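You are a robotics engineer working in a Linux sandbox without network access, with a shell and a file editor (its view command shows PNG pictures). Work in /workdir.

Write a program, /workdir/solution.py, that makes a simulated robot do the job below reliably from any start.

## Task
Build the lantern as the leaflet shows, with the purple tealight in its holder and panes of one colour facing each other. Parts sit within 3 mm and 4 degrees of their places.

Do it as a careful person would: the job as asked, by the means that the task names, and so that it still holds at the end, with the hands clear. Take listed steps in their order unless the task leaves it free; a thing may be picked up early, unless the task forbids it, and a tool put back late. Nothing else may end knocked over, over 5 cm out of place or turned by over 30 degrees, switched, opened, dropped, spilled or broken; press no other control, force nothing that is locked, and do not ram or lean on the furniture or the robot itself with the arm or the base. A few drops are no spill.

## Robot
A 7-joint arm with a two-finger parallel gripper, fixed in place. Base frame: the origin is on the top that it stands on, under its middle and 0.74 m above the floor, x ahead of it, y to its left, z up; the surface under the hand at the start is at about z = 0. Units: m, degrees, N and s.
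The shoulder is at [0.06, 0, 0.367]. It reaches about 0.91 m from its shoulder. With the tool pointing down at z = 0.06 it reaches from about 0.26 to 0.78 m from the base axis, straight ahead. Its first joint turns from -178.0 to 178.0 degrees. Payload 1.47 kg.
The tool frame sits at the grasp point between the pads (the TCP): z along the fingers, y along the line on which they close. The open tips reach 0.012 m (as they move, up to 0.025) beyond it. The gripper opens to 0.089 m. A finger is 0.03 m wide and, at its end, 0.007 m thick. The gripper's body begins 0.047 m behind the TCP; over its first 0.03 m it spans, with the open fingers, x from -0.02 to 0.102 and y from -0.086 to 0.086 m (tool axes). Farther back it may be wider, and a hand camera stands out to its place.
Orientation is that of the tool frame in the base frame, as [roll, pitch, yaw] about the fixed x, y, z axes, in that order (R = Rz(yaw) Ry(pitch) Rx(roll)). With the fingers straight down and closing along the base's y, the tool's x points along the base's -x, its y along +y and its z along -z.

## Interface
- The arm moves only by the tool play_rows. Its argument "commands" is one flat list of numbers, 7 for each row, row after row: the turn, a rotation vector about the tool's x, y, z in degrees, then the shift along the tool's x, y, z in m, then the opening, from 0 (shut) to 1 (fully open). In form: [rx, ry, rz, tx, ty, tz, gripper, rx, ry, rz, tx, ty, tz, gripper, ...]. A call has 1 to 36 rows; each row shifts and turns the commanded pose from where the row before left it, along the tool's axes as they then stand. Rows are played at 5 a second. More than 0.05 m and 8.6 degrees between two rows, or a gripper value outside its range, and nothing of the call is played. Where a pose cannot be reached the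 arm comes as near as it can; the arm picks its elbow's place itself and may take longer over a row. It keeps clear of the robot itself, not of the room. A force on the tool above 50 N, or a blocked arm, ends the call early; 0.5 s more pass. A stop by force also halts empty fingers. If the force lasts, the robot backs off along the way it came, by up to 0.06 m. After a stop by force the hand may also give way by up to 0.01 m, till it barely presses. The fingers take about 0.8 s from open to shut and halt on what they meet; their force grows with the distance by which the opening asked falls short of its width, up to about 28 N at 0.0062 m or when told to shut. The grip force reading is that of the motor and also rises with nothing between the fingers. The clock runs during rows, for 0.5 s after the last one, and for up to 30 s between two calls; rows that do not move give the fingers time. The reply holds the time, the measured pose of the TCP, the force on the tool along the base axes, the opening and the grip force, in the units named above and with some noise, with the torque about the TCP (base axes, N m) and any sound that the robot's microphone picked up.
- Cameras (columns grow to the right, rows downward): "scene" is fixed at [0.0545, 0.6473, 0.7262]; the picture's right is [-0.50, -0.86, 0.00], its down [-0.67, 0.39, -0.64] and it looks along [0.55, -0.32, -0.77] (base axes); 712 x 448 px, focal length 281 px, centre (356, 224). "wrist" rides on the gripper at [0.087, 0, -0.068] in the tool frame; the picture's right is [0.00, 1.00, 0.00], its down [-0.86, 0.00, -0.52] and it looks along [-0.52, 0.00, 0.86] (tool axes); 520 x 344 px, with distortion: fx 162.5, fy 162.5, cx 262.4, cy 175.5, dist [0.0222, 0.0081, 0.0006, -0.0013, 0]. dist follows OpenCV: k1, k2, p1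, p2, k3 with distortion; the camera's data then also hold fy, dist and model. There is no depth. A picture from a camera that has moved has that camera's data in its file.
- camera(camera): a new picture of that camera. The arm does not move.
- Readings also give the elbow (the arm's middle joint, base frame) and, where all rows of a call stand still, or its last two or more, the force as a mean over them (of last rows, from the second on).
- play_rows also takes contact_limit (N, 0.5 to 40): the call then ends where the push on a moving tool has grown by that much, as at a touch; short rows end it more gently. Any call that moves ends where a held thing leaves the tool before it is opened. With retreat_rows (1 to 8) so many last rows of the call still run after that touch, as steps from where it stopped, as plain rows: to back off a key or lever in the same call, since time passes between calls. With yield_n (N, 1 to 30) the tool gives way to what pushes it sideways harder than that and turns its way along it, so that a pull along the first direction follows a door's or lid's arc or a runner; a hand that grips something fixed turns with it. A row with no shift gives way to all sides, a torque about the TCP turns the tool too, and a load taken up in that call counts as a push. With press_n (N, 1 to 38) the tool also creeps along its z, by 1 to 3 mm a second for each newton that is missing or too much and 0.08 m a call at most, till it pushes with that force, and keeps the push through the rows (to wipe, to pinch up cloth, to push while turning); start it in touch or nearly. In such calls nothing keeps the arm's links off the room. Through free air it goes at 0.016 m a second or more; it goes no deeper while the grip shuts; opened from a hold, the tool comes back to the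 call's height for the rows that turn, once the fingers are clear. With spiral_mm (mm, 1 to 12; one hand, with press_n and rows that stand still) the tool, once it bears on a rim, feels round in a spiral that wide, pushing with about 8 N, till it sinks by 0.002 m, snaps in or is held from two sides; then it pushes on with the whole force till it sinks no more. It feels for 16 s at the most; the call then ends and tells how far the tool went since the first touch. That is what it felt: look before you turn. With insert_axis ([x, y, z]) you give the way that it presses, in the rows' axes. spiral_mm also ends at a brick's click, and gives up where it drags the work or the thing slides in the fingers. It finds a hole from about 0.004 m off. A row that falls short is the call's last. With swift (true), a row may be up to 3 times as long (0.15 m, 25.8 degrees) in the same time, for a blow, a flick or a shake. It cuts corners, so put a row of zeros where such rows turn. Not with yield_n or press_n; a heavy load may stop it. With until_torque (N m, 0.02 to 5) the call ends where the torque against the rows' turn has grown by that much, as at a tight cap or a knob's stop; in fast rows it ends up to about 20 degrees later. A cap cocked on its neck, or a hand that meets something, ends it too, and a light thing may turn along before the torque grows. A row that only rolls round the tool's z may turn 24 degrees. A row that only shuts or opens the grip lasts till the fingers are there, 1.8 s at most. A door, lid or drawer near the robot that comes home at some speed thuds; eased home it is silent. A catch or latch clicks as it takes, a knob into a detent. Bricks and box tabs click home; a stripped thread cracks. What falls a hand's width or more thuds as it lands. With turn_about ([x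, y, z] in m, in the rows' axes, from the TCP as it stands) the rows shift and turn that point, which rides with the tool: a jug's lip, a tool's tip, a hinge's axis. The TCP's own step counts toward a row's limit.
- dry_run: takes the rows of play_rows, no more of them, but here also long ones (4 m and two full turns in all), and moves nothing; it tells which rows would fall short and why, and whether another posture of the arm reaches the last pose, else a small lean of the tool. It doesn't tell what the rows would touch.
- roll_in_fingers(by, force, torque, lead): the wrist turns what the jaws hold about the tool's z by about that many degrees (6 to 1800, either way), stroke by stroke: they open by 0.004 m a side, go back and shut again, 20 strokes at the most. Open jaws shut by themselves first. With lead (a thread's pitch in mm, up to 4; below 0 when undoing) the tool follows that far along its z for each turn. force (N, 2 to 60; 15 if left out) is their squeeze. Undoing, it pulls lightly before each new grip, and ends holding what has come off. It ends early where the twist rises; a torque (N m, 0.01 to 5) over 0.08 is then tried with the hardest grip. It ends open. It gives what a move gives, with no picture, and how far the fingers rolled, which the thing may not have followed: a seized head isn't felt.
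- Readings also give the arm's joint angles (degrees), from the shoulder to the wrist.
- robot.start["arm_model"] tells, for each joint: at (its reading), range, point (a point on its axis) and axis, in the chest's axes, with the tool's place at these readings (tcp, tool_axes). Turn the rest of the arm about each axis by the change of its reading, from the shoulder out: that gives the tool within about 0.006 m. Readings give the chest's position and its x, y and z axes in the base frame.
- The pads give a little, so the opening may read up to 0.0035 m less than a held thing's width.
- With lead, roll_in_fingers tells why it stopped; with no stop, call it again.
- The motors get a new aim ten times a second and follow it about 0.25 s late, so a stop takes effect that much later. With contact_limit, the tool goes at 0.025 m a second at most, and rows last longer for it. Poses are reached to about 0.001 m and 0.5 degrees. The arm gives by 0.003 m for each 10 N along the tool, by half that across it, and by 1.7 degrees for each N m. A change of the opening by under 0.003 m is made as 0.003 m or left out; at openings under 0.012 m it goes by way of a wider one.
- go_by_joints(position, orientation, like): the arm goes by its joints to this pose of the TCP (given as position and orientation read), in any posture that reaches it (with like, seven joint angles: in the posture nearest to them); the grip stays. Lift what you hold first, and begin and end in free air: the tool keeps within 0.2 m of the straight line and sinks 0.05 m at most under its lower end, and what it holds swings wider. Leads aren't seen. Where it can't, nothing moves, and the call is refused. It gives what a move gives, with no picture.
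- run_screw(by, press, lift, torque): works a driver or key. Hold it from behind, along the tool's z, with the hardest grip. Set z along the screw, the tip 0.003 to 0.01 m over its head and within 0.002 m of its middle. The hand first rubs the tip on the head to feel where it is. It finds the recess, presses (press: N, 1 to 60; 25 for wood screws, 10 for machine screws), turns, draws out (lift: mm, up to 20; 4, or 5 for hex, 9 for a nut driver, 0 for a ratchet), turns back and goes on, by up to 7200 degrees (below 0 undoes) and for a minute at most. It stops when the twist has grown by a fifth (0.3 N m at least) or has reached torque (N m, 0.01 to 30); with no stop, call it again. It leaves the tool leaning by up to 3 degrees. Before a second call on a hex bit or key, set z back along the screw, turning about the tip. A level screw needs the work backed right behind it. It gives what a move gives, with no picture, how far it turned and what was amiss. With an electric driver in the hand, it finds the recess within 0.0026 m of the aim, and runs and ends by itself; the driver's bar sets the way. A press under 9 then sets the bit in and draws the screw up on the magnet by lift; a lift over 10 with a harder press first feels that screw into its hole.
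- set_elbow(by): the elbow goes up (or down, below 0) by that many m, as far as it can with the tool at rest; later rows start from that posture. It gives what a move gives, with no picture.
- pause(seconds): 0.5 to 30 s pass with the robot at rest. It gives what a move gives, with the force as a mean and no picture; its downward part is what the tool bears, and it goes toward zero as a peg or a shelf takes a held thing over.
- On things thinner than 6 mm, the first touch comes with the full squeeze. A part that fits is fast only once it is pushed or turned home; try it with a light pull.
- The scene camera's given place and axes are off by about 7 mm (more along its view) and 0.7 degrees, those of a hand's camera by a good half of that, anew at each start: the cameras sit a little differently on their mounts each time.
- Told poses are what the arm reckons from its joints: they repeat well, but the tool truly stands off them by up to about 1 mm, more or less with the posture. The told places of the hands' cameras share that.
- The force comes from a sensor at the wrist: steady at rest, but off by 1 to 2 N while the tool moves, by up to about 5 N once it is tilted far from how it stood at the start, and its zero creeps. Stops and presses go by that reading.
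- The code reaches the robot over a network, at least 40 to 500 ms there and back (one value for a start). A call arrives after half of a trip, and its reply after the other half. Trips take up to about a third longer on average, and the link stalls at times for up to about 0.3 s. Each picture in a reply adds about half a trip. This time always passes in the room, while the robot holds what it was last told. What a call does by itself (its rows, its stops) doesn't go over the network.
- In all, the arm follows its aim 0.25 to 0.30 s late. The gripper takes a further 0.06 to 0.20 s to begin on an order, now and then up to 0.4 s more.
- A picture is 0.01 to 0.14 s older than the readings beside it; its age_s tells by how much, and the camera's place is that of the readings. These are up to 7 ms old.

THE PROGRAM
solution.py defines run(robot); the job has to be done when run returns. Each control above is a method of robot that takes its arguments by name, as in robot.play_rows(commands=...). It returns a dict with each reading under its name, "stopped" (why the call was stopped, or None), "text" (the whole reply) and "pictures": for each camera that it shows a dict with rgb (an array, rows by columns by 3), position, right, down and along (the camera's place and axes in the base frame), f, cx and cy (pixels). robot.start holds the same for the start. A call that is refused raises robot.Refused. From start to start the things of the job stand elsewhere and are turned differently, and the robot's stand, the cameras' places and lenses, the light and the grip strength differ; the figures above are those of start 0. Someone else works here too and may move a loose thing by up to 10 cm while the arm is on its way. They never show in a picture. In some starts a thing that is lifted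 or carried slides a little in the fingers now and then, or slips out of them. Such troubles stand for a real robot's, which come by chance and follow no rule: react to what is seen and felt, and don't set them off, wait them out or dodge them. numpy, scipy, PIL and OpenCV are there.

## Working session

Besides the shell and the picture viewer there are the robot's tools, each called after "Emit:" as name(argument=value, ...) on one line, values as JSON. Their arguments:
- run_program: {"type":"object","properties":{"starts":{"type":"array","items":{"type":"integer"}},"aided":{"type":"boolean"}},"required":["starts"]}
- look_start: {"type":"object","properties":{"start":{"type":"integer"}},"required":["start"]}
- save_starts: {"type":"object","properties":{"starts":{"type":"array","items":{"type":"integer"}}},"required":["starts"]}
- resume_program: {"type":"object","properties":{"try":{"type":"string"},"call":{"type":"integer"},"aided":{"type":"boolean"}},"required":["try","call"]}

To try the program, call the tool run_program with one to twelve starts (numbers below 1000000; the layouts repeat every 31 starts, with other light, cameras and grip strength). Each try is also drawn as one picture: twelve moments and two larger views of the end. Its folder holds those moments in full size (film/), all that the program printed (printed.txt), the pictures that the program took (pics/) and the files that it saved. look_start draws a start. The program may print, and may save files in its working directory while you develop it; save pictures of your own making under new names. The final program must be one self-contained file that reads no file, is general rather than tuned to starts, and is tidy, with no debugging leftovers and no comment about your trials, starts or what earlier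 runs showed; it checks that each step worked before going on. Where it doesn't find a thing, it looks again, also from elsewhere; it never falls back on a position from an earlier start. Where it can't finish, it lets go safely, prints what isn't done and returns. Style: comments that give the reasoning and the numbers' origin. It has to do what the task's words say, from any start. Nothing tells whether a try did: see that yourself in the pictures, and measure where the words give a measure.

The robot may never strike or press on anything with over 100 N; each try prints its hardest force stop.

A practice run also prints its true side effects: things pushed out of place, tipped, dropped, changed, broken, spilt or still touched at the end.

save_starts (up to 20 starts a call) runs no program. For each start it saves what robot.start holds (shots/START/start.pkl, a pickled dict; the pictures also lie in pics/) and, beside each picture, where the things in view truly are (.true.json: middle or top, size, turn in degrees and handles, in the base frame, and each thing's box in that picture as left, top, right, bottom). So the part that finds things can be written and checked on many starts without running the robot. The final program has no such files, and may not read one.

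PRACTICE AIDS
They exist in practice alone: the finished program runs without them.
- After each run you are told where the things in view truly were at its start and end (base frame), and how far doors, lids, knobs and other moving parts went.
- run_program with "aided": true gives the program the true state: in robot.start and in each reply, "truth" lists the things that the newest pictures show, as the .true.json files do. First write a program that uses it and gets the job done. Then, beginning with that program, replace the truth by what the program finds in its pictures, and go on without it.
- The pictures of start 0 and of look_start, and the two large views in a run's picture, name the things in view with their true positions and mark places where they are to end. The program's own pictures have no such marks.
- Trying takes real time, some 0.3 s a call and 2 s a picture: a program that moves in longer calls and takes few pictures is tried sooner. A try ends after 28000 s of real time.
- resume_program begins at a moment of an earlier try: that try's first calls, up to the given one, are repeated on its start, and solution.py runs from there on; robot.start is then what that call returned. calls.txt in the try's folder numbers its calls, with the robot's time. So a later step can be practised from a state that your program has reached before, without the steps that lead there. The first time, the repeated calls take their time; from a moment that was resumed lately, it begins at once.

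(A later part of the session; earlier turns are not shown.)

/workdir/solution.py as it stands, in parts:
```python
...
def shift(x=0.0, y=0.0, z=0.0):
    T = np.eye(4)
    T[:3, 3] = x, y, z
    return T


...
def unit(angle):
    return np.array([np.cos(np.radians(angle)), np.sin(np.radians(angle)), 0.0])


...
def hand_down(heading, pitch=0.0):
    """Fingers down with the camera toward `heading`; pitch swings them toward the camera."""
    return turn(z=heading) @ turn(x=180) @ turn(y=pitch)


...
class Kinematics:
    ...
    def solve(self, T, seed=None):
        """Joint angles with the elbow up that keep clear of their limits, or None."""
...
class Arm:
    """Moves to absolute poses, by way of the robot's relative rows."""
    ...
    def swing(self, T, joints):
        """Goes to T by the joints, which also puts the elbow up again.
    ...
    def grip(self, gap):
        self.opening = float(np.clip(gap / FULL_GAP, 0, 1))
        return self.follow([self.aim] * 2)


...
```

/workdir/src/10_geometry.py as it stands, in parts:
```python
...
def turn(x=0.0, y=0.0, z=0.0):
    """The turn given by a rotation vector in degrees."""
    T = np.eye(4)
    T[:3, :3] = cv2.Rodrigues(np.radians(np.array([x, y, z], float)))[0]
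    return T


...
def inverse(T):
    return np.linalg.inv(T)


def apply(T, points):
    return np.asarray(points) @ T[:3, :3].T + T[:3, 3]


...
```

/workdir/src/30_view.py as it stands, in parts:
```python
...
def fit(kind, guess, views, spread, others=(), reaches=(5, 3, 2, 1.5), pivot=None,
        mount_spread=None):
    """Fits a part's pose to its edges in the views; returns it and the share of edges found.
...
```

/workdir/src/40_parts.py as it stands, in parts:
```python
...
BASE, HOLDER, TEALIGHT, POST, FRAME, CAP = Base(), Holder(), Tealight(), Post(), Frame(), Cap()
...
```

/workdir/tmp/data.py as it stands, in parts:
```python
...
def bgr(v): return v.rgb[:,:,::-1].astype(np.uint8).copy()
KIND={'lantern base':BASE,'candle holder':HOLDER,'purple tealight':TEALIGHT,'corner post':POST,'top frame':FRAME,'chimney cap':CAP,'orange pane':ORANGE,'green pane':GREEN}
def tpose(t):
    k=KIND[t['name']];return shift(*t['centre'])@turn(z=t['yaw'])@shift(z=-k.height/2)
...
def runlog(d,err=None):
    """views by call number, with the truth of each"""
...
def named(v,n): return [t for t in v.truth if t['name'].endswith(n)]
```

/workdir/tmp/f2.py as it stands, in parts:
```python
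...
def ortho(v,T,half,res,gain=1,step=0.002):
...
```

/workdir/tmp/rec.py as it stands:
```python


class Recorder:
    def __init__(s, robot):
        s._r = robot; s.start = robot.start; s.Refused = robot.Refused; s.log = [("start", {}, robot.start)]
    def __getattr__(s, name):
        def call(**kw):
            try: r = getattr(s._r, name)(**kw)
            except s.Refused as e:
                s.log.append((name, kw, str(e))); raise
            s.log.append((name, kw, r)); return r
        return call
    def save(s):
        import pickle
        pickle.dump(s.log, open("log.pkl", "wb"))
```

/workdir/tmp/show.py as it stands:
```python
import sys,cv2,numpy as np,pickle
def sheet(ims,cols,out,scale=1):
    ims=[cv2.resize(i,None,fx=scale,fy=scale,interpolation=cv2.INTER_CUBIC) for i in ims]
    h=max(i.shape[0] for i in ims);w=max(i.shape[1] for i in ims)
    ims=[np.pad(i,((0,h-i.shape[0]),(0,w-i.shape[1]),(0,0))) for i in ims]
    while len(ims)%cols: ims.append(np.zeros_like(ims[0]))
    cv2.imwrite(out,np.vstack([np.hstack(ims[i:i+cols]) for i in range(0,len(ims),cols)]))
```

Emit:
run_program(starts=[0,1,2,3,4,5,6,7], aided=true)

```text
start 0: the program ran to its end; ended at 37 s after 26 calls; force stops 0; side effects: none; picture: runs/012_start0/film.png
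truly, at the start (base frame, m): lantern base middle [0.494, -0.019, 0.013], turned -144.0 degrees; corner post middle [0.748, 0.201, 0.076], turned 45.0 degrees; orange pane middle [0.366, -0.149, 0.062], turned -54.0 degrees; corner post middle [0.71, 0.162, 0.076], turned 135.0 degrees; green pane middle [0.279, -0.213, 0.062], turned -54.0 degrees; corner post middle [0.672, 0.124, 0.076], turned 45.0 degrees; orange pane middle [0.322, -0.181, 0.062], turned -54.0 degrees; corner post middle [0.634, 0.086, 0.076], turned 135.0 degrees; green pane middle [0.235, -0.245, 0.062], turned -54.0 degrees; candle holder middle [0.654, 0.358, 0.012], turned 133.0 degrees; purple tealight middle [0.559, 0.134, 0.017], turned 140.0 degrees; top frame middle [0.225, -0.098, 0.022], turned -144.0 degrees; chimney cap middle [0.632, 0.271, 0.032], turned 45.0 degrees; lantern leaflet middle [0.639, -0.158, 0.133], turned -139.0 degrees; pane board middle [0.256, -0.14, 0.014], turned -144.0 degrees
truly, at the end (base frame, m): lantern base middle [0.494, -0.019, 0.013], turned -144.0 degrees; corner post middle [0.748, 0.201, 0.076], turned 45.0 degrees; orange pane middle [0.366, -0.149, 0.062], turned -54.0 degrees; corner post middle [0.71, 0.162, 0.076], turned 135.0 degrees; green pane middle [0.279, -0.213, 0.062], turned -54.0 degrees; corner post middle [0.672, 0.124, 0.076], turned 45.0 degrees; orange pane middle [0.322, -0.181, 0.062], turned -54.0 degrees; corner post middle [0.634, 0.086, 0.076], turned 135.0 degrees; green pane middle [0.235, -0.245, 0.062], turned -54.0 degrees; candle holder middle [0.654, 0.358, 0.012], turned 133.0 degrees; purple tealight middle [0.559, 0.134, 0.017], turned 140.0 degrees; top frame middle [0.225, -0.098, 0.022], turned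 -144.0 degrees; chimney cap middle [0.632, 0.271, 0.032], turned 45.0 degrees; post board middle [0.626, 0.208, 0.013], turned -135.0 degrees; lantern leaflet middle [0.639, -0.158, 0.133], turned -139.0 degrees
26 there is no way to grip the holder

start 1: the program ran to its end; ended at 62 s after 43 calls; force stops 0; side effects: none; picture: runs/012_start1/film.png
truly, at the start (base frame, m): lantern base middle [0.417, 0.108, 0.013], turned 149.0 degrees; corner post middle [0.754, 0.194, 0.076], turned 43.0 degrees; orange pane middle [0.339, -0.122, 0.062], turned -43.0 degrees; corner post middle [0.715, 0.158, 0.076], turned 133.0 degrees; green pane middle [0.265, -0.201, 0.062], turned -43.0 degrees; corner post middle [0.675, 0.121, 0.076], turned 43.0 degrees; orange pane middle [0.302, -0.162, 0.062], turned -43.0 degrees; corner post middle [0.635, 0.084, 0.076], turned 133.0 degrees; green pane middle [0.229, -0.241, 0.062], turned -43.0 degrees; candle holder middle [0.665, 0.22, 0.016], turned 122.0 degrees; purple tealight middle [0.614, 0.149, 0.017], turned -108.0 degrees; top frame middle [0.192, -0.098, 0.022], turned -133.0 degrees; chimney cap middle [0.636, 0.326, 0.032], turned -19.0 degrees; lantern leaflet middle [0.606, -0.216, 0.133], turned -135.0 degrees; pane board middle [0.23, -0.134, 0.014], turned -133.0 degrees; wax board middle [0.438, -0.34, 0.745], turned -135.0 degrees
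truly, at the end (base frame, m): lantern base middle [0.417, 0.108, 0.013], turned 149.0 degrees; corner post middle [0.754, 0.194, 0.076], turned 43.0 degrees; orange pane middle [0.339, -0.122, 0.062], turned -43.0 degrees; corner post middle [0.715, 0.158, 0.076], turned 133.0 degrees; green pane middle [0.265, -0.201, 0.062], turned -43.0 degrees; corner post middle [0.675, 0.121, 0.076], turned 43.0 degrees; orange pane middle [0.302, -0.162, 0.062], turned -43.0 degrees; corner post middle [0.635, 0.084, 0.076], turned 133.0 degrees; green pane middle [0.229, -0.241, 0.062], turned -43.0 degrees; candle holder middle [0.598, 0.178, 0.016], turned 129.0 degrees; purple tealight middle [0.621, 0.139, 0.017], turned -110.0 degrees; top frame middle [0.192, -0.098, 0.022], turned -133.0 degrees; chimney cap middle [0.636, 0.326, 0.032], turned -19.0 degrees; post board middle [0.632, 0.207, 0.013], turned -137.0 degrees; lantern leaflet middle [0.606, -0.216, 0.133], turned -135.0 degrees
43 the arm stopped on its way: the held thing left the tool; the commanded pose is now the measured one

start 2: the program ran to its end; ended at 93 s after 67 calls; force stops 0; side effects: none; picture: runs/012_start2/film.png
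truly, at the start (base frame, m): lantern base middle [0.275, -0.26, 0.013], turned -114.0 degrees; corner post middle [0.621, -0.387, 0.076], turned 0.0 degrees; orange pane middle [0.104, -0.381, 0.062], turned -95.0 degrees; corner post middle [0.567, -0.387, 0.076], turned 90.0 degrees; green pane middle [-0.004, -0.372, 0.062], turned -95.0 degrees; corner post middle [0.513, -0.387, 0.076], turned 0.0 degrees; orange pane middle [0.05, -0.376, 0.062], turned -95.0 degrees; corner post middle [0.459, -0.387, 0.076], turned 90.0 degrees; green pane middle [-0.057, -0.367, 0.062], turned -95.0 degrees; candle holder middle [0.517, -0.221, 0.016], turned 156.0 degrees; purple tealight middle [0.52, -0.434, 0.014], turned -179.0 degrees; top frame middle [0.033, -0.25, 0.022], turned 175.0 degrees; chimney cap middle [0.664, -0.273, 0.028], turned 72.0 degrees; lantern leaflet middle [0.295, -0.575, 0.133], turned 180.0 degrees; pane board middle [0.028, -0.302, 0.014], turned 175.0 degrees
truly, at the end (base frame, m): lantern base middle [0.275, -0.26, 0.013], turned -114.0 degrees; corner post middle [0.621, -0.387, 0.076], turned 0.0 degrees; orange pane middle [0.104, -0.381, 0.062], turned -95.0 degrees; corner post middle [0.567, -0.387, 0.076], turned 90.0 degrees; green pane middle [-0.004, -0.372, 0.062], turned -95.0 degrees; corner post middle [0.513, -0.387, 0.076], turned 0.0 degrees; orange pane middle [0.05, -0.376, 0.062], turned -95.0 degrees; corner post middle [0.459, -0.387, 0.076], turned 90.0 degrees; green pane middle [-0.057, -0.367, 0.062], turned -95.0 degrees; candle holder middle [0.274, -0.261, 0.029], turned 126.0 degrees; purple tealight middle [0.52, -0.434, 0.014], turned -179.0 degrees; top frame middle [0.033, -0.25, 0.022], turned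 175.0 degrees; chimney cap middle [0.664, -0.273, 0.028], turned 72.0 degrees; lantern leaflet middle [0.295, -0.575, 0.133], turned 180.0 degrees; post board middle [0.54, -0.295, 0.013], turned -180.0 degrees; pane board middle [0.028, -0.302, 0.014], turned 175.0 degrees
67 there is no way to grip the tealight

start 3: the program ran to its end; ended at 191 s after 138 calls; force stops 0; side effects: ln holder is still touched; picture: runs/012_start3/film.png
truly, at the start (base frame, m): lantern base middle [0.433, -0.011, 0.013], turned -11.0 degrees; corner post middle [0.748, 0.201, 0.076], turned 45.0 degrees; orange pane middle [0.368, -0.152, 0.062], turned -45.0 degrees; corner post middle [0.71, 0.163, 0.076], turned 135.0 degrees; green pane middle [0.291, -0.228, 0.062], turned -45.0 degrees; corner post middle [0.672, 0.124, 0.076], turned 45.0 degrees; orange pane middle [0.329, -0.19, 0.062], turned -45.0 degrees; corner post middle [0.634, 0.086, 0.076], turned 135.0 degrees; green pane middle [0.253, -0.266, 0.062], turned -45.0 degrees; candle holder middle [0.475, 0.189, 0.013], turned -24.0 degrees; purple tealight middle [0.566, 0.216, 0.017], turned -125.0 degrees; top frame middle [0.221, -0.122, 0.022], turned -135.0 degrees; chimney cap middle [0.717, 0.26, 0.032], turned -135.0 degrees; lantern leaflet middle [0.601, -0.189, 0.133], turned -133.0 degrees; pane board middle [0.258, -0.159, 0.014], turned -135.0 degrees; red t-shirt middle [0.115, -0.337, 0.027], its own corners (two of the hem, then the upper outer ends) [[0.042, -0.373, 0.005], [0.097, -0.209, 0.006], [0.179, -0.31, 0.005], [0.109, -0.361, 0.005]], the middle of its top edge [0.182, -0.309, 0.006], 19% lying open
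truly, at the end (base frame, m): lantern base middle [0.433, -0.011, 0.013], turned -11.0 degrees; corner post middle [0.748, 0.201, 0.076], turned 45.0 degrees; orange pane middle [0.368, -0.152, 0.062], turned -45.0 degrees; corner post middle [0.71, 0.163, 0.076], turned 135.0 degrees; green pane middle [0.291, -0.228, 0.062], turned -45.0 degrees; corner post middle [0.672, 0.124, 0.076], turned 45.0 degrees; orange pane middle [0.329, -0.19, 0.062], turned -45.0 degrees; corner post middle [0.634, 0.086, 0.076], turned 135.0 degrees; green pane middle [0.253, -0.266, 0.062], turned -45.0 degrees; candle holder middle [0.43, -0.012, 0.038], turned -61.0 degrees; purple tealight middle [0.566, 0.216, 0.017], turned -125.0 degrees; top frame middle [0.221, -0.122, 0.022], turned -135.0 degrees; chimney cap middle [0.717, 0.26, 0.032], turned -135.0 degrees; pane board middle [0.258, -0.159, 0.014], turned -135.0 degrees; lantern leaflet middle [0.601, -0.189, 0.133], turned -133.0 degrees; post board middle [0.626, 0.209, 0.013], turned -135.0 degrees
138 the holder does not go in

start 4: the program ran to its end; ended at 753 s after 442 calls; force stops 0; side effects: none; picture: runs/012_start4/film.png
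truly, at the start (base frame, m): lantern base middle [0.308, -0.37, 0.013], turned -96.0 degrees; corner post middle [0.621, -0.387, 0.076], turned 0.0 degrees; orange pane middle [0.097, -0.385, 0.062], turned -91.0 degrees; corner post middle [0.567, -0.387, 0.076], turned 90.0 degrees; green pane middle [-0.011, -0.384, 0.062], turned -91.0 degrees; corner post middle [0.513, -0.387, 0.076], turned 0.0 degrees; orange pane middle [0.043, -0.385, 0.062], turned -91.0 degrees; corner post middle [0.459, -0.387, 0.076], turned 90.0 degrees; green pane middle [-0.065, -0.383, 0.062], turned -91.0 degrees; candle holder middle [0.426, -0.191, 0.015], turned 83.0 degrees; purple tealight middle [0.525, -0.325, 0.017], turned -34.0 degrees; top frame middle [0.016, -0.26, 0.022], turned 179.0 degrees; chimney cap middle [0.642, -0.284, 0.032], turned 64.0 degrees; lantern leaflet middle [0.274, -0.562, 0.133], turned -180.0 degrees; pane board middle [0.015, -0.312, 0.014], turned 179.0 degrees
truly, at the end (base frame, m): lantern base middle [0.308, -0.37, 0.013], turned -96.0 degrees; corner post middle [0.359, -0.33, 0.075], turned 174.0 degrees; corner post middle [0.349, -0.421, 0.075], turned 84.0 degrees; green pane middle [0.313, -0.325, 0.079], turned -6.0 degrees; corner post middle [0.267, -0.32, 0.075], turned -96.0 degrees; corner post middle [0.257, -0.411, 0.075], turned -6.0 degrees; green pane middle [0.304, -0.416, 0.079], turned -6.0 degrees; top frame middle [0.308, -0.372, 0.137], turned 174.0 degrees; chimney cap middle [0.308, -0.371, 0.158], turned 53.0 degrees; lantern leaflet middle [0.274, -0.562, 0.133], turned -180.0 degrees; post board middle [0.54, -0.295, 0.013], turned 180.0 degrees; pane board middle [0.017, -0.312, 0.014], turned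 -179.0 degrees

start 5: the program ran to its end; ended at 280 s after 209 calls; force stops 0; side effects: ln post1 is still touched; picture: runs/012_start5/film.png
truly, at the start (base frame, m): lantern base middle [0.272, -0.051, 0.013], turned 63.0 degrees; corner post middle [0.642, 0.095, 0.076], turned 45.0 degrees; orange pane middle [0.246, -0.237, 0.062], turned -42.0 degrees; corner post middle [0.604, 0.057, 0.076], turned 135.0 degrees; green pane middle [0.173, -0.318, 0.062], turned -42.0 degrees; corner post middle [0.566, 0.018, 0.076], turned 45.0 degrees; orange pane middle [0.21, -0.277, 0.062], turned -42.0 degrees; corner post middle [0.528, -0.02, 0.076], turned 135.0 degrees; green pane middle [0.137, -0.358, 0.062], turned -42.0 degrees; candle holder middle [0.426, 0.128, 0.016], turned 173.0 degrees; purple tealight middle [0.535, 0.047, 0.017], turned 40.0 degrees; top frame middle [0.098, -0.216, 0.022], turned -132.0 degrees; chimney cap middle [0.594, 0.174, 0.032], turned -54.0 degrees; lantern leaflet middle [0.486, -0.311, 0.133], turned -130.0 degrees; post board middle [0.52, 0.103, 0.013], turned -135.0 degrees; pane board middle [0.137, -0.251, 0.014], turned -132.0 degrees
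truly, at the end (base frame, m): lantern base middle [0.272, -0.051, 0.013], turned 63.0 degrees; corner post middle [0.642, 0.095, 0.076], turned 45.0 degrees; orange pane middle [0.246, -0.237, 0.062], turned -42.0 degrees; corner post middle [0.252, 0.011, 0.088], turned -117.0 degrees; corner post middle [0.334, -0.031, 0.075], turned 152.0 degrees; corner post middle [0.292, -0.113, 0.075], turned 63.0 degrees; green pane middle [0.137, -0.358, 0.062], turned -42.0 degrees; candle holder middle [0.272, -0.052, 0.029], turned 138.0 degrees; purple tealight middle [0.271, -0.052, 0.036], turned -28.0 degrees; top frame middle [0.098, -0.216, 0.022], turned -132.0 degrees; chimney cap middle [0.594, 0.174, 0.032], turned -54.0 degrees; post board middle [0.52, 0.103, 0.013], turned -135.0 degrees; pane board middle [0.137, -0.251, 0.014], turned -132.0 degrees; lantern leaflet middle [0.486, -0.311, 0.133], turned -130.0 degrees
209 the post sticks

start 6: the program ran to its end; ended at 242 s after 143 calls; force stops 0; side effects: none; picture: runs/012_start6/film.png
truly, at the start (base frame, m): lantern base middle [0.35, 0.051, 0.013], turned 1.0 degrees; corner post middle [0.677, 0.201, 0.076], turned 45.0 degrees; orange pane middle [0.3, -0.168, 0.062], turned -44.0 degrees; corner post middle [0.639, 0.162, 0.076], turned 135.0 degrees; green pane middle [0.225, -0.245, 0.062], turned -44.0 degrees; corner post middle [0.601, 0.124, 0.076], turned 45.0 degrees; orange pane middle [0.262, -0.206, 0.062], turned -44.0 degrees; corner post middle [0.563, 0.086, 0.076], turned 135.0 degrees; green pane middle [0.187, -0.284, 0.062], turned -44.0 degrees; candle holder middle [0.667, 0.27, 0.013], turned 42.0 degrees; purple tealight middle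 [0.537, 0.172, 0.017], turned -176.0 degrees; top frame middle [0.154, -0.14, 0.022], turned -134.0 degrees; chimney cap middle [0.535, 0.288, 0.032], turned -40.0 degrees; lantern leaflet middle [0.553, -0.164, 0.133], turned -135.0 degrees; pane board middle [0.191, -0.177, 0.014], turned -134.0 degrees
truly, at the end (base frame, m): lantern base middle [0.35, 0.051, 0.013], turned 1.0 degrees; corner post middle [0.677, 0.201, 0.076], turned 45.0 degrees; orange pane middle [0.3, -0.168, 0.062], turned -44.0 degrees; corner post middle [0.639, 0.163, 0.076], turned 135.0 degrees; green pane middle [0.225, -0.245, 0.062], turned -44.0 degrees; corner post middle [0.601, 0.124, 0.076], turned 45.0 degrees; orange pane middle [0.262, -0.206, 0.062], turned -44.0 degrees; corner post middle [0.455, -0.036, 0.008], turned -72.0 degrees; green pane middle [0.187, -0.284, 0.062], turned -44.0 degrees; candle holder middle [0.349, 0.05, 0.029], turned 14.0 degrees; purple tealight middle [0.348, 0.05, 0.036], turned 92.0 degrees; top frame middle [0.154, -0.14, 0.022], turned -134.0 degrees; chimney cap middle [0.535, 0.288, 0.032], turned -40.0 degrees; lantern leaflet middle [0.553, -0.164, 0.133], turned -135.0 degrees; post board middle [0.555, 0.208, 0.013], turned -135.0 degrees; pane board middle [0.191, -0.177, 0.014], turned -134.0 degrees
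143 the arm stopped on its way: the held thing left the tool; the commanded pose is now the measured one

start 7: the program ran to its end; ended at 821 s after 514 calls; force stops 0; side effects: none; picture: runs/012_start7/film.png
truly, at the start (base frame, m): lantern base middle [0.333, 0.322, 0.013], turned -26.0 degrees; corner post middle [0.4, 0.627, 0.076], turned 85.0 degrees; orange pane middle [0.371, 0.103, 0.062], turned 3.0 degrees; corner post middle [0.395, 0.574, 0.076], turned 175.0 degrees; green pane middle [0.377, -0.005, 0.062], turned 3.0 degrees; corner post middle [0.39, 0.52, 0.076], turned 85.0 degrees; orange pane middle [0.374, 0.049, 0.062], turned 3.0 degrees; corner post middle [0.385, 0.466, 0.076], turned 175.0 degrees; green pane middle [0.38, -0.059, 0.062], turned 3.0 degrees; candle holder middle [0.218, 0.499, 0.016], turned 85.0 degrees; purple tealight middle [0.296, 0.544, 0.017], turned -134.0 degrees; top frame middle [0.252, 0.013, 0.022], turned -87.0 degrees; chimney cap middle [0.305, 0.65, 0.032], turned -3.0 degrees; lantern leaflet middle [0.561, 0.253, 0.133], turned -92.0 degrees; post board middle [0.301, 0.555, 0.013], turned -95.0 degrees; pane board middle [0.304, 0.016, 0.014], turned -87.0 degrees
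truly, at the end (base frame, m): lantern base middle [0.333, 0.322, 0.013], turned -26.0 degrees; corner post middle [0.272, 0.301, 0.075], turned -25.0 degrees; orange pane middle [0.354, 0.364, 0.079], turned -26.0 degrees; corner post middle [0.312, 0.384, 0.075], turned -115.0 degrees; green pane middle [0.292, 0.343, 0.079], turned 64.0 degrees; corner post middle [0.355, 0.261, 0.075], turned 65.0 degrees; corner post middle [0.395, 0.344, 0.075], turned 153.0 degrees; top frame middle [0.334, 0.323, 0.137], turned -25.0 degrees; chimney cap middle [0.334, 0.324, 0.158], turned -26.0 degrees; post board middle [0.302, 0.555, 0.013], turned -95.0 degrees; lantern leaflet middle [0.561, 0.253, 0.133], turned -92.0 degrees
```

```bash
cd /workdir; for d in runs/012*; do echo $d; tail -n 3 $d/notes.txt | cut -c1-200; done
```

```text
runs/012_start0
19 calibrated [-0.6 1.3 7.8] [0.1 -0.0 0.1] 0.83
26 inspected holder [654.1 358.7 12.6] 14.70 0.83 1 3
26 there is no way to grip the holder
runs/012_start1
39 gripped 46.00 [0.3 -0.2 -0.0] [-0.1 0.1 -0.1] [-0.3 -0.2 0.0] 27.90
41 in hand: bottom off [0.6 1.3 0.6] [-0.1 0.3 -0.0] 0.64
43 the arm stopped on its way: the held thing left the tool; the commanded pose is now the measured one
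runs/012_start2
56   is holder [0.5 0.2 22.7] top [0.4 0.4 36.6] -30.00 0.66
67 inspected tealight [519.5 -433.5 13.8] 21.47 0.94 1 3
67 there is no way to grip the tealight
runs/012_start3
130 try 3 0 True depth 0.10 [-0.0 0.0 0.0]
136 try -3 0 True depth -3.00 [0.0 -0.1 0.0]
138 the holder does not go in
runs/012_start4
433 inserted True off [0.3 -0.3 0.7] [0.4 -0.6 0.1]
441 base moved [-0.6 0.7 0.0] 0.22 0.79
441   is cap [1.7 0.1 136.2] top [2.5 0.4 181.2] -30.00 0.67
runs/012_start5
209 try -1 0 True depth 2.91 [-0.1 -0.1 0.0]
209 inserted True off [-0.2 0.2 13.1] [-0.1 -0.8 -0.3]
209 the post sticks
runs/012_start6
139 gripped 16.00 [-0.2 -0.1 0.1] [-0.1 -0.1 -0.2] [0.1 -0.1 0.2] 24.00
141 in hand: bottom off [-2.4 -0.9 0.1] [0.4 -0.2 -0.0] 0.82
143 the arm stopped on its way: the held thing left the tool; the commanded pose is now the measured one
runs/012_start7
506 inserted True off [-0.3 0.4 -0.0] [0.2 -0.9 0.8]
513 base moved [-0.6 -0.0 -0.0] 0.45 0.79
513   is cap [0.2 0.8 135.3] top [0.5 1.6 180.2] -0.00 0.69
```

```bash
cd /workdir && cat > tmp/g5.py <<'EOF'
from data import *
for d in sys.argv[1:]:
    V,err,L=runlog(d);print(d);line='';prev=None
    for i,v in V.items():
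        last=[r for n,k,r in L[:i] if 'gripper_force' in r][-1]
        c=[(np.linalg.norm(apply(inverse(v.tool),t['centre'])),t) for t in v.truth if t['name'] in KIND and 'base' not in t['name']]
        if last['gripper_force']>15 and c:
            t=min(c,key=lambda x:x[0])[1];p=apply(inverse(v.tool),t['centre'])*1000
            if prev is None: line=f" {t['name'][-8:]} {i} {p.round()} T{t['tilt']} g{last['finger_gap']*1000:.1f}";prev=p
            elif np.linalg.norm(p-prev)>1.8: line+=f" -> {i} {p.round()} T{t['tilt']} g{last['finger_gap']*1000:.1f}";prev=p
        elif line:
            if '->' in line: print(line)
            line='';prev=None
    if line: print(line)
    for i,(n,k,r) in enumerate(L):
        if isinstance(r,dict) and (r.get('stopped') and 'changed by' not in r['stopped'] or 'sound' in r.get('text','')): print('  ',i,n,r['position'],r['finger_gap'],r['gripper_force'],r['text'].split('\n')[-2:])
EOF
python tmp/g5.py runs/012_start{1,3,4,5,6,7}; grep -h "try\|pinched\|inserted" runs/012_start{4,7}/notes.txt | cut -c1-90 | paste - - | head -50; tail -n 12 runs/012_start5/notes.txt; head -n 12 runs/012_start3/notes.txt
```

```text
runs/012_start1
 e holder 41 [ 1.  1. 23.] T0 g46.0
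   43 go_by_joints [0.5819, 0.1788, 0.1689] 0.0 14.3 ['chest axes: [[1.0, 0.0, 0.0], [0.0, 1.0, 0.0], [0.0, 0.0, 1.0]]', 'stopped: the held thing left the tool; the commanded pose is now the measured one']
runs/012_start3
 e holder 36 [-0. -1. 24.] T17 g45.5
runs/012_start4
runs/012_start5
 ner post 187 [ 7. -0. 59.] T0 g16.1
runs/012_start6
 ner post 141 [ 0.  0. 70.] T1 g16.0
   143 go_by_joints [0.45, 0.0239, 0.2336] 0.0 17.4 ['heard: thud', 'stopped: the held thing left the tool; the commanded pose is now the measured one']
runs/012_start7
 nge pane 311 [ 1.  0. 52.] T1 g2.9 -> 314 [ 2.  0. 54.] T0 g2.9
44 try 0 0 True depth 2.41 [-0.0 -0.0 0.0]	48 try 1 0 True depth 2.51 [0.0 0.0 -0.0]
48 inserted True off [0.5 -0.4 1.5] [-0.3 0.0 -0.2]	86 try 0 0 False depth 5.53 [-0.0 -0.0 0.0]
87 inserted True off [0.3 -0.6 1.0] [-0.3 0.0 0.2]	123 try 0 0 False depth 4.55 [0.1 0.0 0.0]
125 inserted True off [0.1 -0.4 0.4] [-0.3 -0.3 0.5]	150 try 0 0 False depth 4.64 [0.0 0.1 0.0]
152 inserted True off [-0.2 -0.1 -0.9] [-0.6 -0.4 0.4]	177 try 0 0 False depth 5.45 [0.0 -0.1 0.0]
179 inserted True off [0.0 -0.3 -0.4] [-0.1 -0.7 0.6]	214 try 0 0 False depth 5.61 [0.1 -0.1 0.0]
216 inserted True off [-0.1 -0.2 0.5] [-0.4 -0.2 0.2]	251 try 0 0 False depth 4.61 [0.1 0.0 0.0]
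253 inserted True off [-0.1 -0.4 -0.8] [0.0 -0.1 0.6]	291 try 0 0 False depth 5.19 [0.1 0.1 -0.0]
293 inserted True off [0.3 -0.2 -0.4] [0.4 -0.3 0.2]	326 try 0 0 False depth 4.89 [0.1 0.0 0.0]
328 inserted True off [-0.0 -1.6 -1.1] [-0.1 -0.2 0.6]	368 try 0 0 False depth 5.50 [0.1 0.0 0.0]
370 inserted True off [0.1 -0.5 0.3] [0.2 0.0 0.4]	396 try 0 0 False depth 4.72 [0.1 0.1 0.0]
397 inserted True off [0.0 -1.5 0.5] [0.1 -0.3 0.1]	432 try 0 0 False depth 4.54 [0.1 0.1 0.0]
433 inserted True off [0.3 -0.3 0.7] [0.4 -0.6 0.1]	51 try 0 0 True depth 1.51 [-0.0 0.0 0.0]
58 try 1 0 True depth 2.61 [0.0 -0.1 0.0]	58 inserted True off [1.0 0.8 1.4] [-0.4 -0.3 0.8]
109 try 0 0 False depth 5.09 [0.1 -0.1 0.0]	110 inserted True off [-0.1 -0.4 1.1] [-0.1 -0.2 0.4]
149 try 0 0 False depth 5.07 [0.0 -0.0 0.0]	151 inserted True off [0.3 0.4 -0.2] [-0.3 -0.3 0.6]
179 try 0 0 False depth 4.42 [-0.1 -0.0 0.0]	181 inserted True off [-0.0 -0.4 0.1] [-0.3 -0.1 0.7]
221 try 0 0 False depth 4.68 [-0.1 -0.2 0.0]	223 inserted True off [-0.8 0.3 -0.2] [-0.2 -0.5 0.5]
255 try 0 0 False depth 4.53 [0.2 0.0 0.0]	257 inserted True off [-0.5 0.3 -1.0] [-0.2 -0.3 0.4]
286 try 0 0 False depth 4.45 [0.0 -0.0 0.0]	288 inserted True off [0.7 0.3 3.7] [-0.5 -0.5 0.6]
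324 try 0 0 True depth -2.82 [0.1 -0.0 0.0]	336 try 1 0 False depth 5.28 [0.1 -0.0 0.0]
338 inserted True off [-0.0 -0.2 3.3] [-1.3 0.1 0.4]	374 try 0 0 False depth 5.45 [0.1 -0.0 0.0]
376 inserted True off [-0.4 -1.6 0.4] [-0.4 -0.6 0.5]	414 try 0 0 False depth 5.20 [0.1 -0.0 0.0]
416 inserted True off [-1.0 -0.1 -0.4] [0.0 -0.8 1.2]	428 pinched [1.7 -0.3] 0 None 16.90 [0.1 -0.6 0.8]
467 try 0 0 False depth 5.34 [0.1 0.0 0.0]	468 inserted True off [0.2 0.2 0.2] [-0.4 -0.6 1.0]
505 try 0 0 False depth 5.24 [0.1 0.0 0.0]	506 inserted True off [-0.3 0.4 -0.0] [0.2 -0.9 0.8]
174 inspected post [603.7 57.2 75.3] 0.21 0.89 0.11 2
174 grip cost 2.72 lean 10.00
179 above [0.4 0.4 -0.3] 0.81
185 gripped 16.10 [0.0 -0.3 0.7] [-0.0 -0.0 0.1] [-0.1 -0.1 0.7] 28.50
187 in hand: bottom off [1.8 0.5 -0.4] [-0.1 1.4 0.0] 0.88
192 in hand: bottom off [2.5 -0.0 1.2] [0.1 2.0 -0.0] 0.79
192 base moved [0.2 0.1 -0.0] 0.05 1.00
199 try 0 0 True depth 2.39 [-0.0 -0.0 0.0]
203 try 1 0 True depth 2.20 [-0.0 -0.0 -0.0]
209 try -1 0 True depth 2.91 [-0.1 -0.1 0.0]
209 inserted True off [-0.2 0.2 13.1] [-0.1 -0.8 -0.3]
209 the post sticks
19 calibrated [1.5 -1.4 1.2] [-0.4 0.2 0.0] 0.95
25 inspected holder [474.4 189.0 13.9] 17.93 0.78 1 3
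25 grip cost 0.97 lean 0.00
30 above [0.9 -0.6 -0.5] 0.97
34 gripped 45.50 [-0.1 -0.3 0.6] [0.0 -0.1 0.1] [-1.0 -0.1 -0.1] 27.60
36 in hand: bottom off [-1.8 0.0 1.6] [-0.0 -0.6 -0.0] 0.89
40 in hand: bottom off [-1.9 -0.1 2.1] [-0.0 -1.2 -0.0] 0.92
40 base moved [0.0 -0.5 0.0] -0.01 0.94
42 try 0 0 True depth 1.70 [-0.0 -0.0 0.0]
47 try 1 0 True depth 1.90 [-0.0 -0.0 0.0]
52 try -1 0 True depth 1.40 [0.0 -0.1 0.0]
64 try 0 1 True depth 2.00 [0.0 -0.1 0.0]
```

```bash
cd /workdir && cat > tmp/g6.py <<'EOF'
from data import *
V,err,L=runlog('runs/012_start5')
for i in V:
    if i>=185:
        b=named(V[i],'base');ts=named(V[i],'post');t=min(ts,key=lambda t:np.linalg.norm(apply(inverse(V[i].tool),t['centre'])))
        print(i,b and (b[0]['centre'],b[0]['yaw']),t['centre'],t['yaw'],t['tilt'],t['foot_top_z'],V[i].tool[:3,3]*1000,V[i].joints)
k=[i for i in V if i>=190]
ims=[bgr(V[i])[60:300,130:400] for i in k[:3]]
ims=[cv2.resize(i,None,fx=2,fy=2,interpolation=cv2.INTER_CUBIC) for i in ims]
import glob
for s in (1,6):
    f=sorted(glob.glob(f'runs/012_start{s}/film/*'))[-1];ims.append(cv2.imread(f))
sheet(ims,3,'tmp/a.png')
EOF
python tmp/g6.py; ls runs/012_start6/film
```

```text
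187 ([0.272, -0.051, 0.013], 63.0) [0.603, 0.056, 0.111] 135.0 0 [0.046, 0.176] [600.2  53.8 170.1] [  1.5  21.8   2.8 118.8  10.5  32.  130.6]
192 ([0.272, -0.051, 0.013], 63.0) [0.253, 0.011, 0.116] -117.0 1 [0.051, 0.182] [256.    9.5 175.3] [ -0.9 -35.   -0.3 173.8   5.2  50.2  22.8]
200 ([0.272, -0.051, 0.013], 63.0) [0.253, 0.011, 0.089] -117.0 0 [0.024, 0.154] [256.2   9.7 147.6] [ -0.3 -27.2  -0.7 175.    6.2  41.5  21.6]
204 ([0.272, -0.051, 0.013], 63.0) [0.254, 0.011, 0.089] -117.0 1 [0.024, 0.154] [257.2   9.2 147.8] [ -0.4 -27.   -0.7 174.9   6.1  41.5  21.4]
00_0s.png
01_21s.png
02_34s.png
03_56s.png
04_74s.png
05_93s.png
06_105s.png
07_128s.png
08_153s.png
09_181s.png
10_204s.png
11_242s.png
```

View /workdir/tmp/a.png

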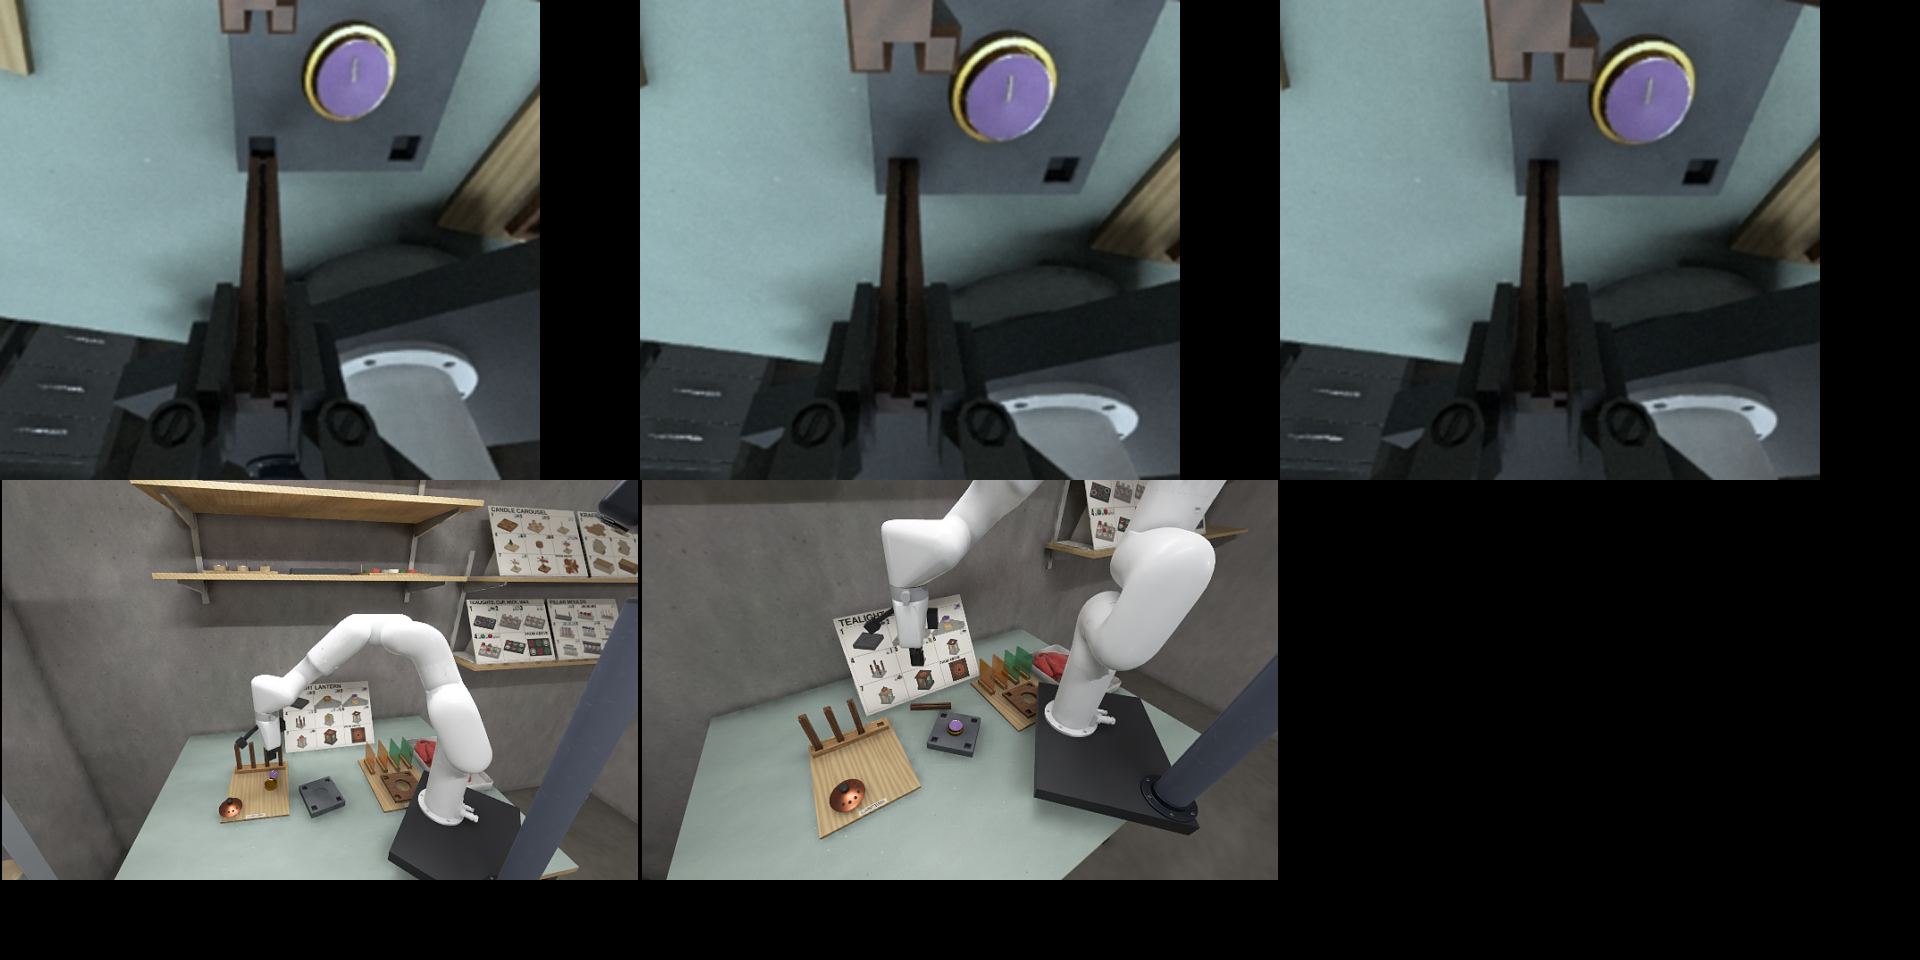

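```bash
cd /workdir && cat > tmp/ex5.py <<'EOF'
def run(robot):
    import pickle
    robot.start.setdefault('arm_model',None)
    print(list(robot.start))
    R=Recorder(robot)
    S=pickle.load(open('/workdir/runs/012_start6/log.pkl','rb'))[0][2]
    if robot.start['arm_model'] is None: robot.start['arm_model']=S['arm_model']
    arm=Arm(R);K=arm.kinematics;arm.grip(0.089)
    for e in (-0.05,0.05):
        for h in (108,-72+0,):
            p=np.array([0.455,-0.036,0.008])+e*unit(-72)
            for a in (100,):
                T=hand_down(a if h==108 else -100);T[:3,3]=p+[0,0,0.045]-0.03*T[:3,0]
                arm.line(shift(z=0.15-arm.aim[2,3])@arm.aim);arm.swing(shift(z=0.1)@T,K.solve(shift(z=0.1)@T));arm.line(T);r=R.camera(camera='wrist')
    print([t for t in r['truth'] if 'post' in t['name']]);print(S['arm_model'])
    R.save()
EOF
cat src/*.py tmp/rec.py tmp/ex5.py > solution.py
```

```text
(no output)
```

Emit:
resume_program(try="runs/012_start6", call=143, aided=true)

```text
start 6: the program ran to its end; ended at 286 s after 20 calls; force stops 0; side effects: none; picture: runs/013_start6/film.png
truly, at the start (base frame, m): lantern base middle [0.35, 0.051, 0.013], turned 1.0 degrees; corner post middle [0.677, 0.201, 0.076], turned 45.0 degrees; orange pane middle [0.3, -0.168, 0.062], turned -44.0 degrees; corner post middle [0.639, 0.162, 0.076], turned 135.0 degrees; green pane middle [0.225, -0.245, 0.062], turned -44.0 degrees; corner post middle [0.601, 0.124, 0.076], turned 45.0 degrees; orange pane middle [0.262, -0.206, 0.062], turned -44.0 degrees; corner post middle [0.563, 0.086, 0.076], turned 135.0 degrees; green pane middle [0.187, -0.284, 0.062], turned -44.0 degrees; candle holder middle [0.667, 0.27, 0.013], turned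 42.0 degrees; purple tealight middle [0.537, 0.172, 0.017], turned -176.0 degrees; top frame middle [0.154, -0.14, 0.022], turned -134.0 degrees; chimney cap middle [0.535, 0.288, 0.032], turned -40.0 degrees; lantern leaflet middle [0.553, -0.164, 0.133], turned -135.0 degrees; pane board middle [0.191, -0.177, 0.014], turned -134.0 degrees
truly, at the end (base frame, m): lantern base middle [0.35, 0.051, 0.013], turned 1.0 degrees; corner post middle [0.677, 0.201, 0.076], turned 45.0 degrees; orange pane middle [0.3, -0.168, 0.062], turned -44.0 degrees; corner post middle [0.639, 0.163, 0.076], turned 135.0 degrees; green pane middle [0.225, -0.245, 0.062], turned -44.0 degrees; corner post middle [0.601, 0.124, 0.076], turned 45.0 degrees; orange pane middle [0.262, -0.206, 0.062], turned -44.0 degrees; corner post middle [0.455, -0.036, 0.008], turned -72.0 degrees; green pane middle [0.187, -0.284, 0.062], turned -44.0 degrees; candle holder middle [0.349, 0.05, 0.029], turned 14.0 degrees; purple tealight middle [0.348, 0.05, 0.036], turned 92.0 degrees; top frame middle [0.154, -0.14, 0.022], turned -134.0 degrees; chimney cap middle [0.535, 0.288, 0.032], turned -40.0 degrees; lantern leaflet middle [0.563, -0.178, 0.133], turned -136.0 degrees; post board middle [0.555, 0.208, 0.013], turned -135.0 degrees; pane board middle [0.191, -0.177, 0.014], turned -134.0 degrees
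['stopped', 'text', 't', 'position', 'orientation', 'force', 'wrist_torque', 'finger_gap', 'gripper_force', 'joint angles', 'elbow', 'chest position', 'chest axes', 'heard', 'truth', 'pictures', 'arm_model']
[{'name': 'corner post', 'centre': [0.677, 0.201, 0.076], 'size': [0.016, 0.016, 0.13], 'yaw': 45.0, 'tilt': 0, 'foot_top_z': [0.011, 0.141]}, {'name': 'corner post', 'centre': [0.639, 0.163, 0.076], 'size': [0.016, 0.016, 0.13], 'yaw': 135.0, 'tilt': 0, 'foot_top_z': [0.011, 0.141]}, {'name': 'corner post', 'centre': [0.601, 0.124, 0.076], 'size': [0.016, 0.016, 0.13], 'yaw': 45.0, 'tilt': 0, 'foot_top_z': [0.011, 0.141]}, {'name': 'corner post', 'centre': [0.455, -0.036, 0.008], 'size': [0.016, 0.016, 0.13], 'yaw': -72.0, 'tilt': 90, 'foot_top_z': [0.0, 0.016]}, {'name': 'post board', 'centre': [0.555, 0.208, 0.013], 'size': [0.22, 0.26, 0.025], 'yaw': -135.0, 'tilt': 0, 'foot_top_z': [0.0, 0.025]}]
{'at': [-37.33, -4.16, 4.26, 131.8, 0.39, 52.37, 146.7], 'range': [[-175.0, 175.0], [-116.0, 118.0], [-175.0, 175.0], [-3.0, 181.0], [-175.0, 175.0], [-95.0, 178.0], [-175.0, 175.0]], 'point': [[0.06, 0.0, 0.0], [0.06, 0.0, 0.0], [0.0431, 0.0129, 0.2923], [0.087, -0.0157, 0.2961], [0.3534, -0.1902, 0.1482], [0.3534, -0.1902, 0.1482], [0.4169, -0.232, 0.0512]], 'axis': [[0.0, 0.0, 1.0], [0.6064, 0.7951, 0.0], [-0.0577, 0.044, 0.9974], [0.5459, 0.8378, -0.0054], [0.6616, -0.435, -0.6109], [0.5493, 0.8356, 0.0], [-0.0003, 0.0001, -1.0]], 'slides': [False, False, False, False, False, False, False], 'tcp': [0.4168, -0.2319, -0.0986], 'tool_axes': [[-1.0, 0.0003, 0.0003], [0.0003, 1.0, 0.0001], [-0.0003, 0.0001, -1.0]]}
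```

```bash
cd /workdir && python - <<'EOF'
import sys;sys.path.insert(0,'tmp')
from data import *
V,err,L=runlog('runs/013_start6')
sheet([bgr(v)[20:290,90:430] for v in V.values()],2,'tmp/a.png',2.4)
EOF
```

```text
(no output)
```

View /workdir/tmp/a.png

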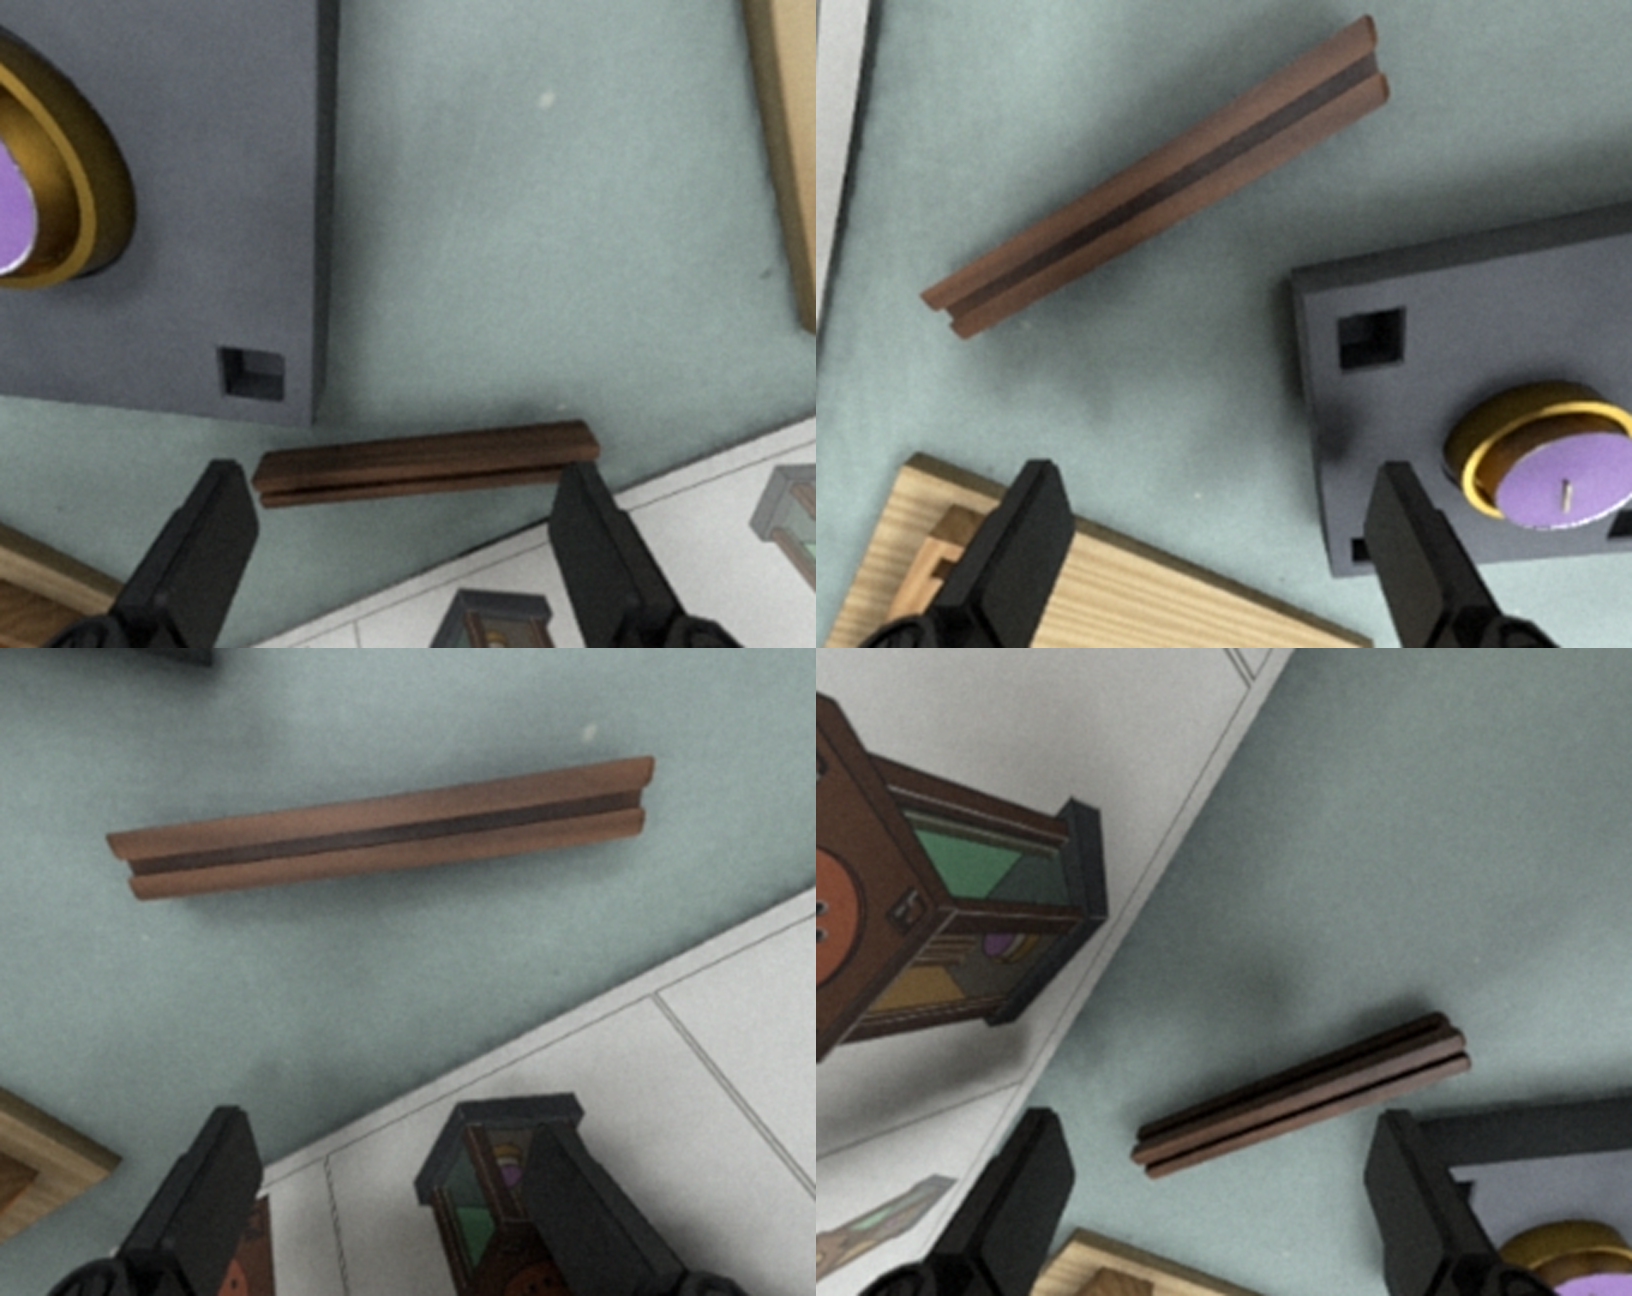

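```bash
cd /workdir && grep calibrated runs/012_start6/notes.txt && cat > tmp/g7.py <<'EOF'
from data import *
from f2 import ortho
V0,err,L=runlog('runs/012_start6')
t=named(V0[max(i for i in V0 if i<=20)],'base')[0]
fit(BASE,tpose(t),[V0[i] for i in V0 if 10<i<=20],[0.01,0.01,0.0002,0.05,0.05,5],[],(10,6,4,3,2,1.5,1.5),None,[.003,.003,.007,.4,.4,.4]);print(err)
V,err,L=runlog('runs/013_start6',err);vs=list(V.values())
g=shift(0.455,-0.036,0.008)@turn(z=-72)@turn(y=90)@shift(z=-0.065)
P,q=fit(POST,g,vs,[.003]*3+[3]*3,[]);print(q,(P-g)[:3,3]*1000)
ims=[]
for v in vs[1:3]:
    for z in (0.005,0.125):
        ims.append(ortho(v,P@shift(-0.008,0,z)@turn(y=-90)@turn(z=0),0.014,0.00007,1.6))
v=vs[3]
for z in (0.005,0.125):
    ims.append(ortho(v,P@shift(-0.008,0,z)@turn(y=-90),0.014,0.00007,1.6))
    ims.append(ortho(v,P@shift(0,0.008,z)@turn(x=-90)@turn(z=-90),0.014,0.00007,1.6))
sheet(ims,4,'tmp/a.png')
EOF
python tmp/g7.py
```

```text
19 calibrated [3.1 -1.8 -4.3] [-0.1 0.1 -0.2] 0.97
[ 0.   -0.   -0.   -0.08  0.06 -0.18]
0.14166666666666666 [ 0.52 -0.63  1.44]
```

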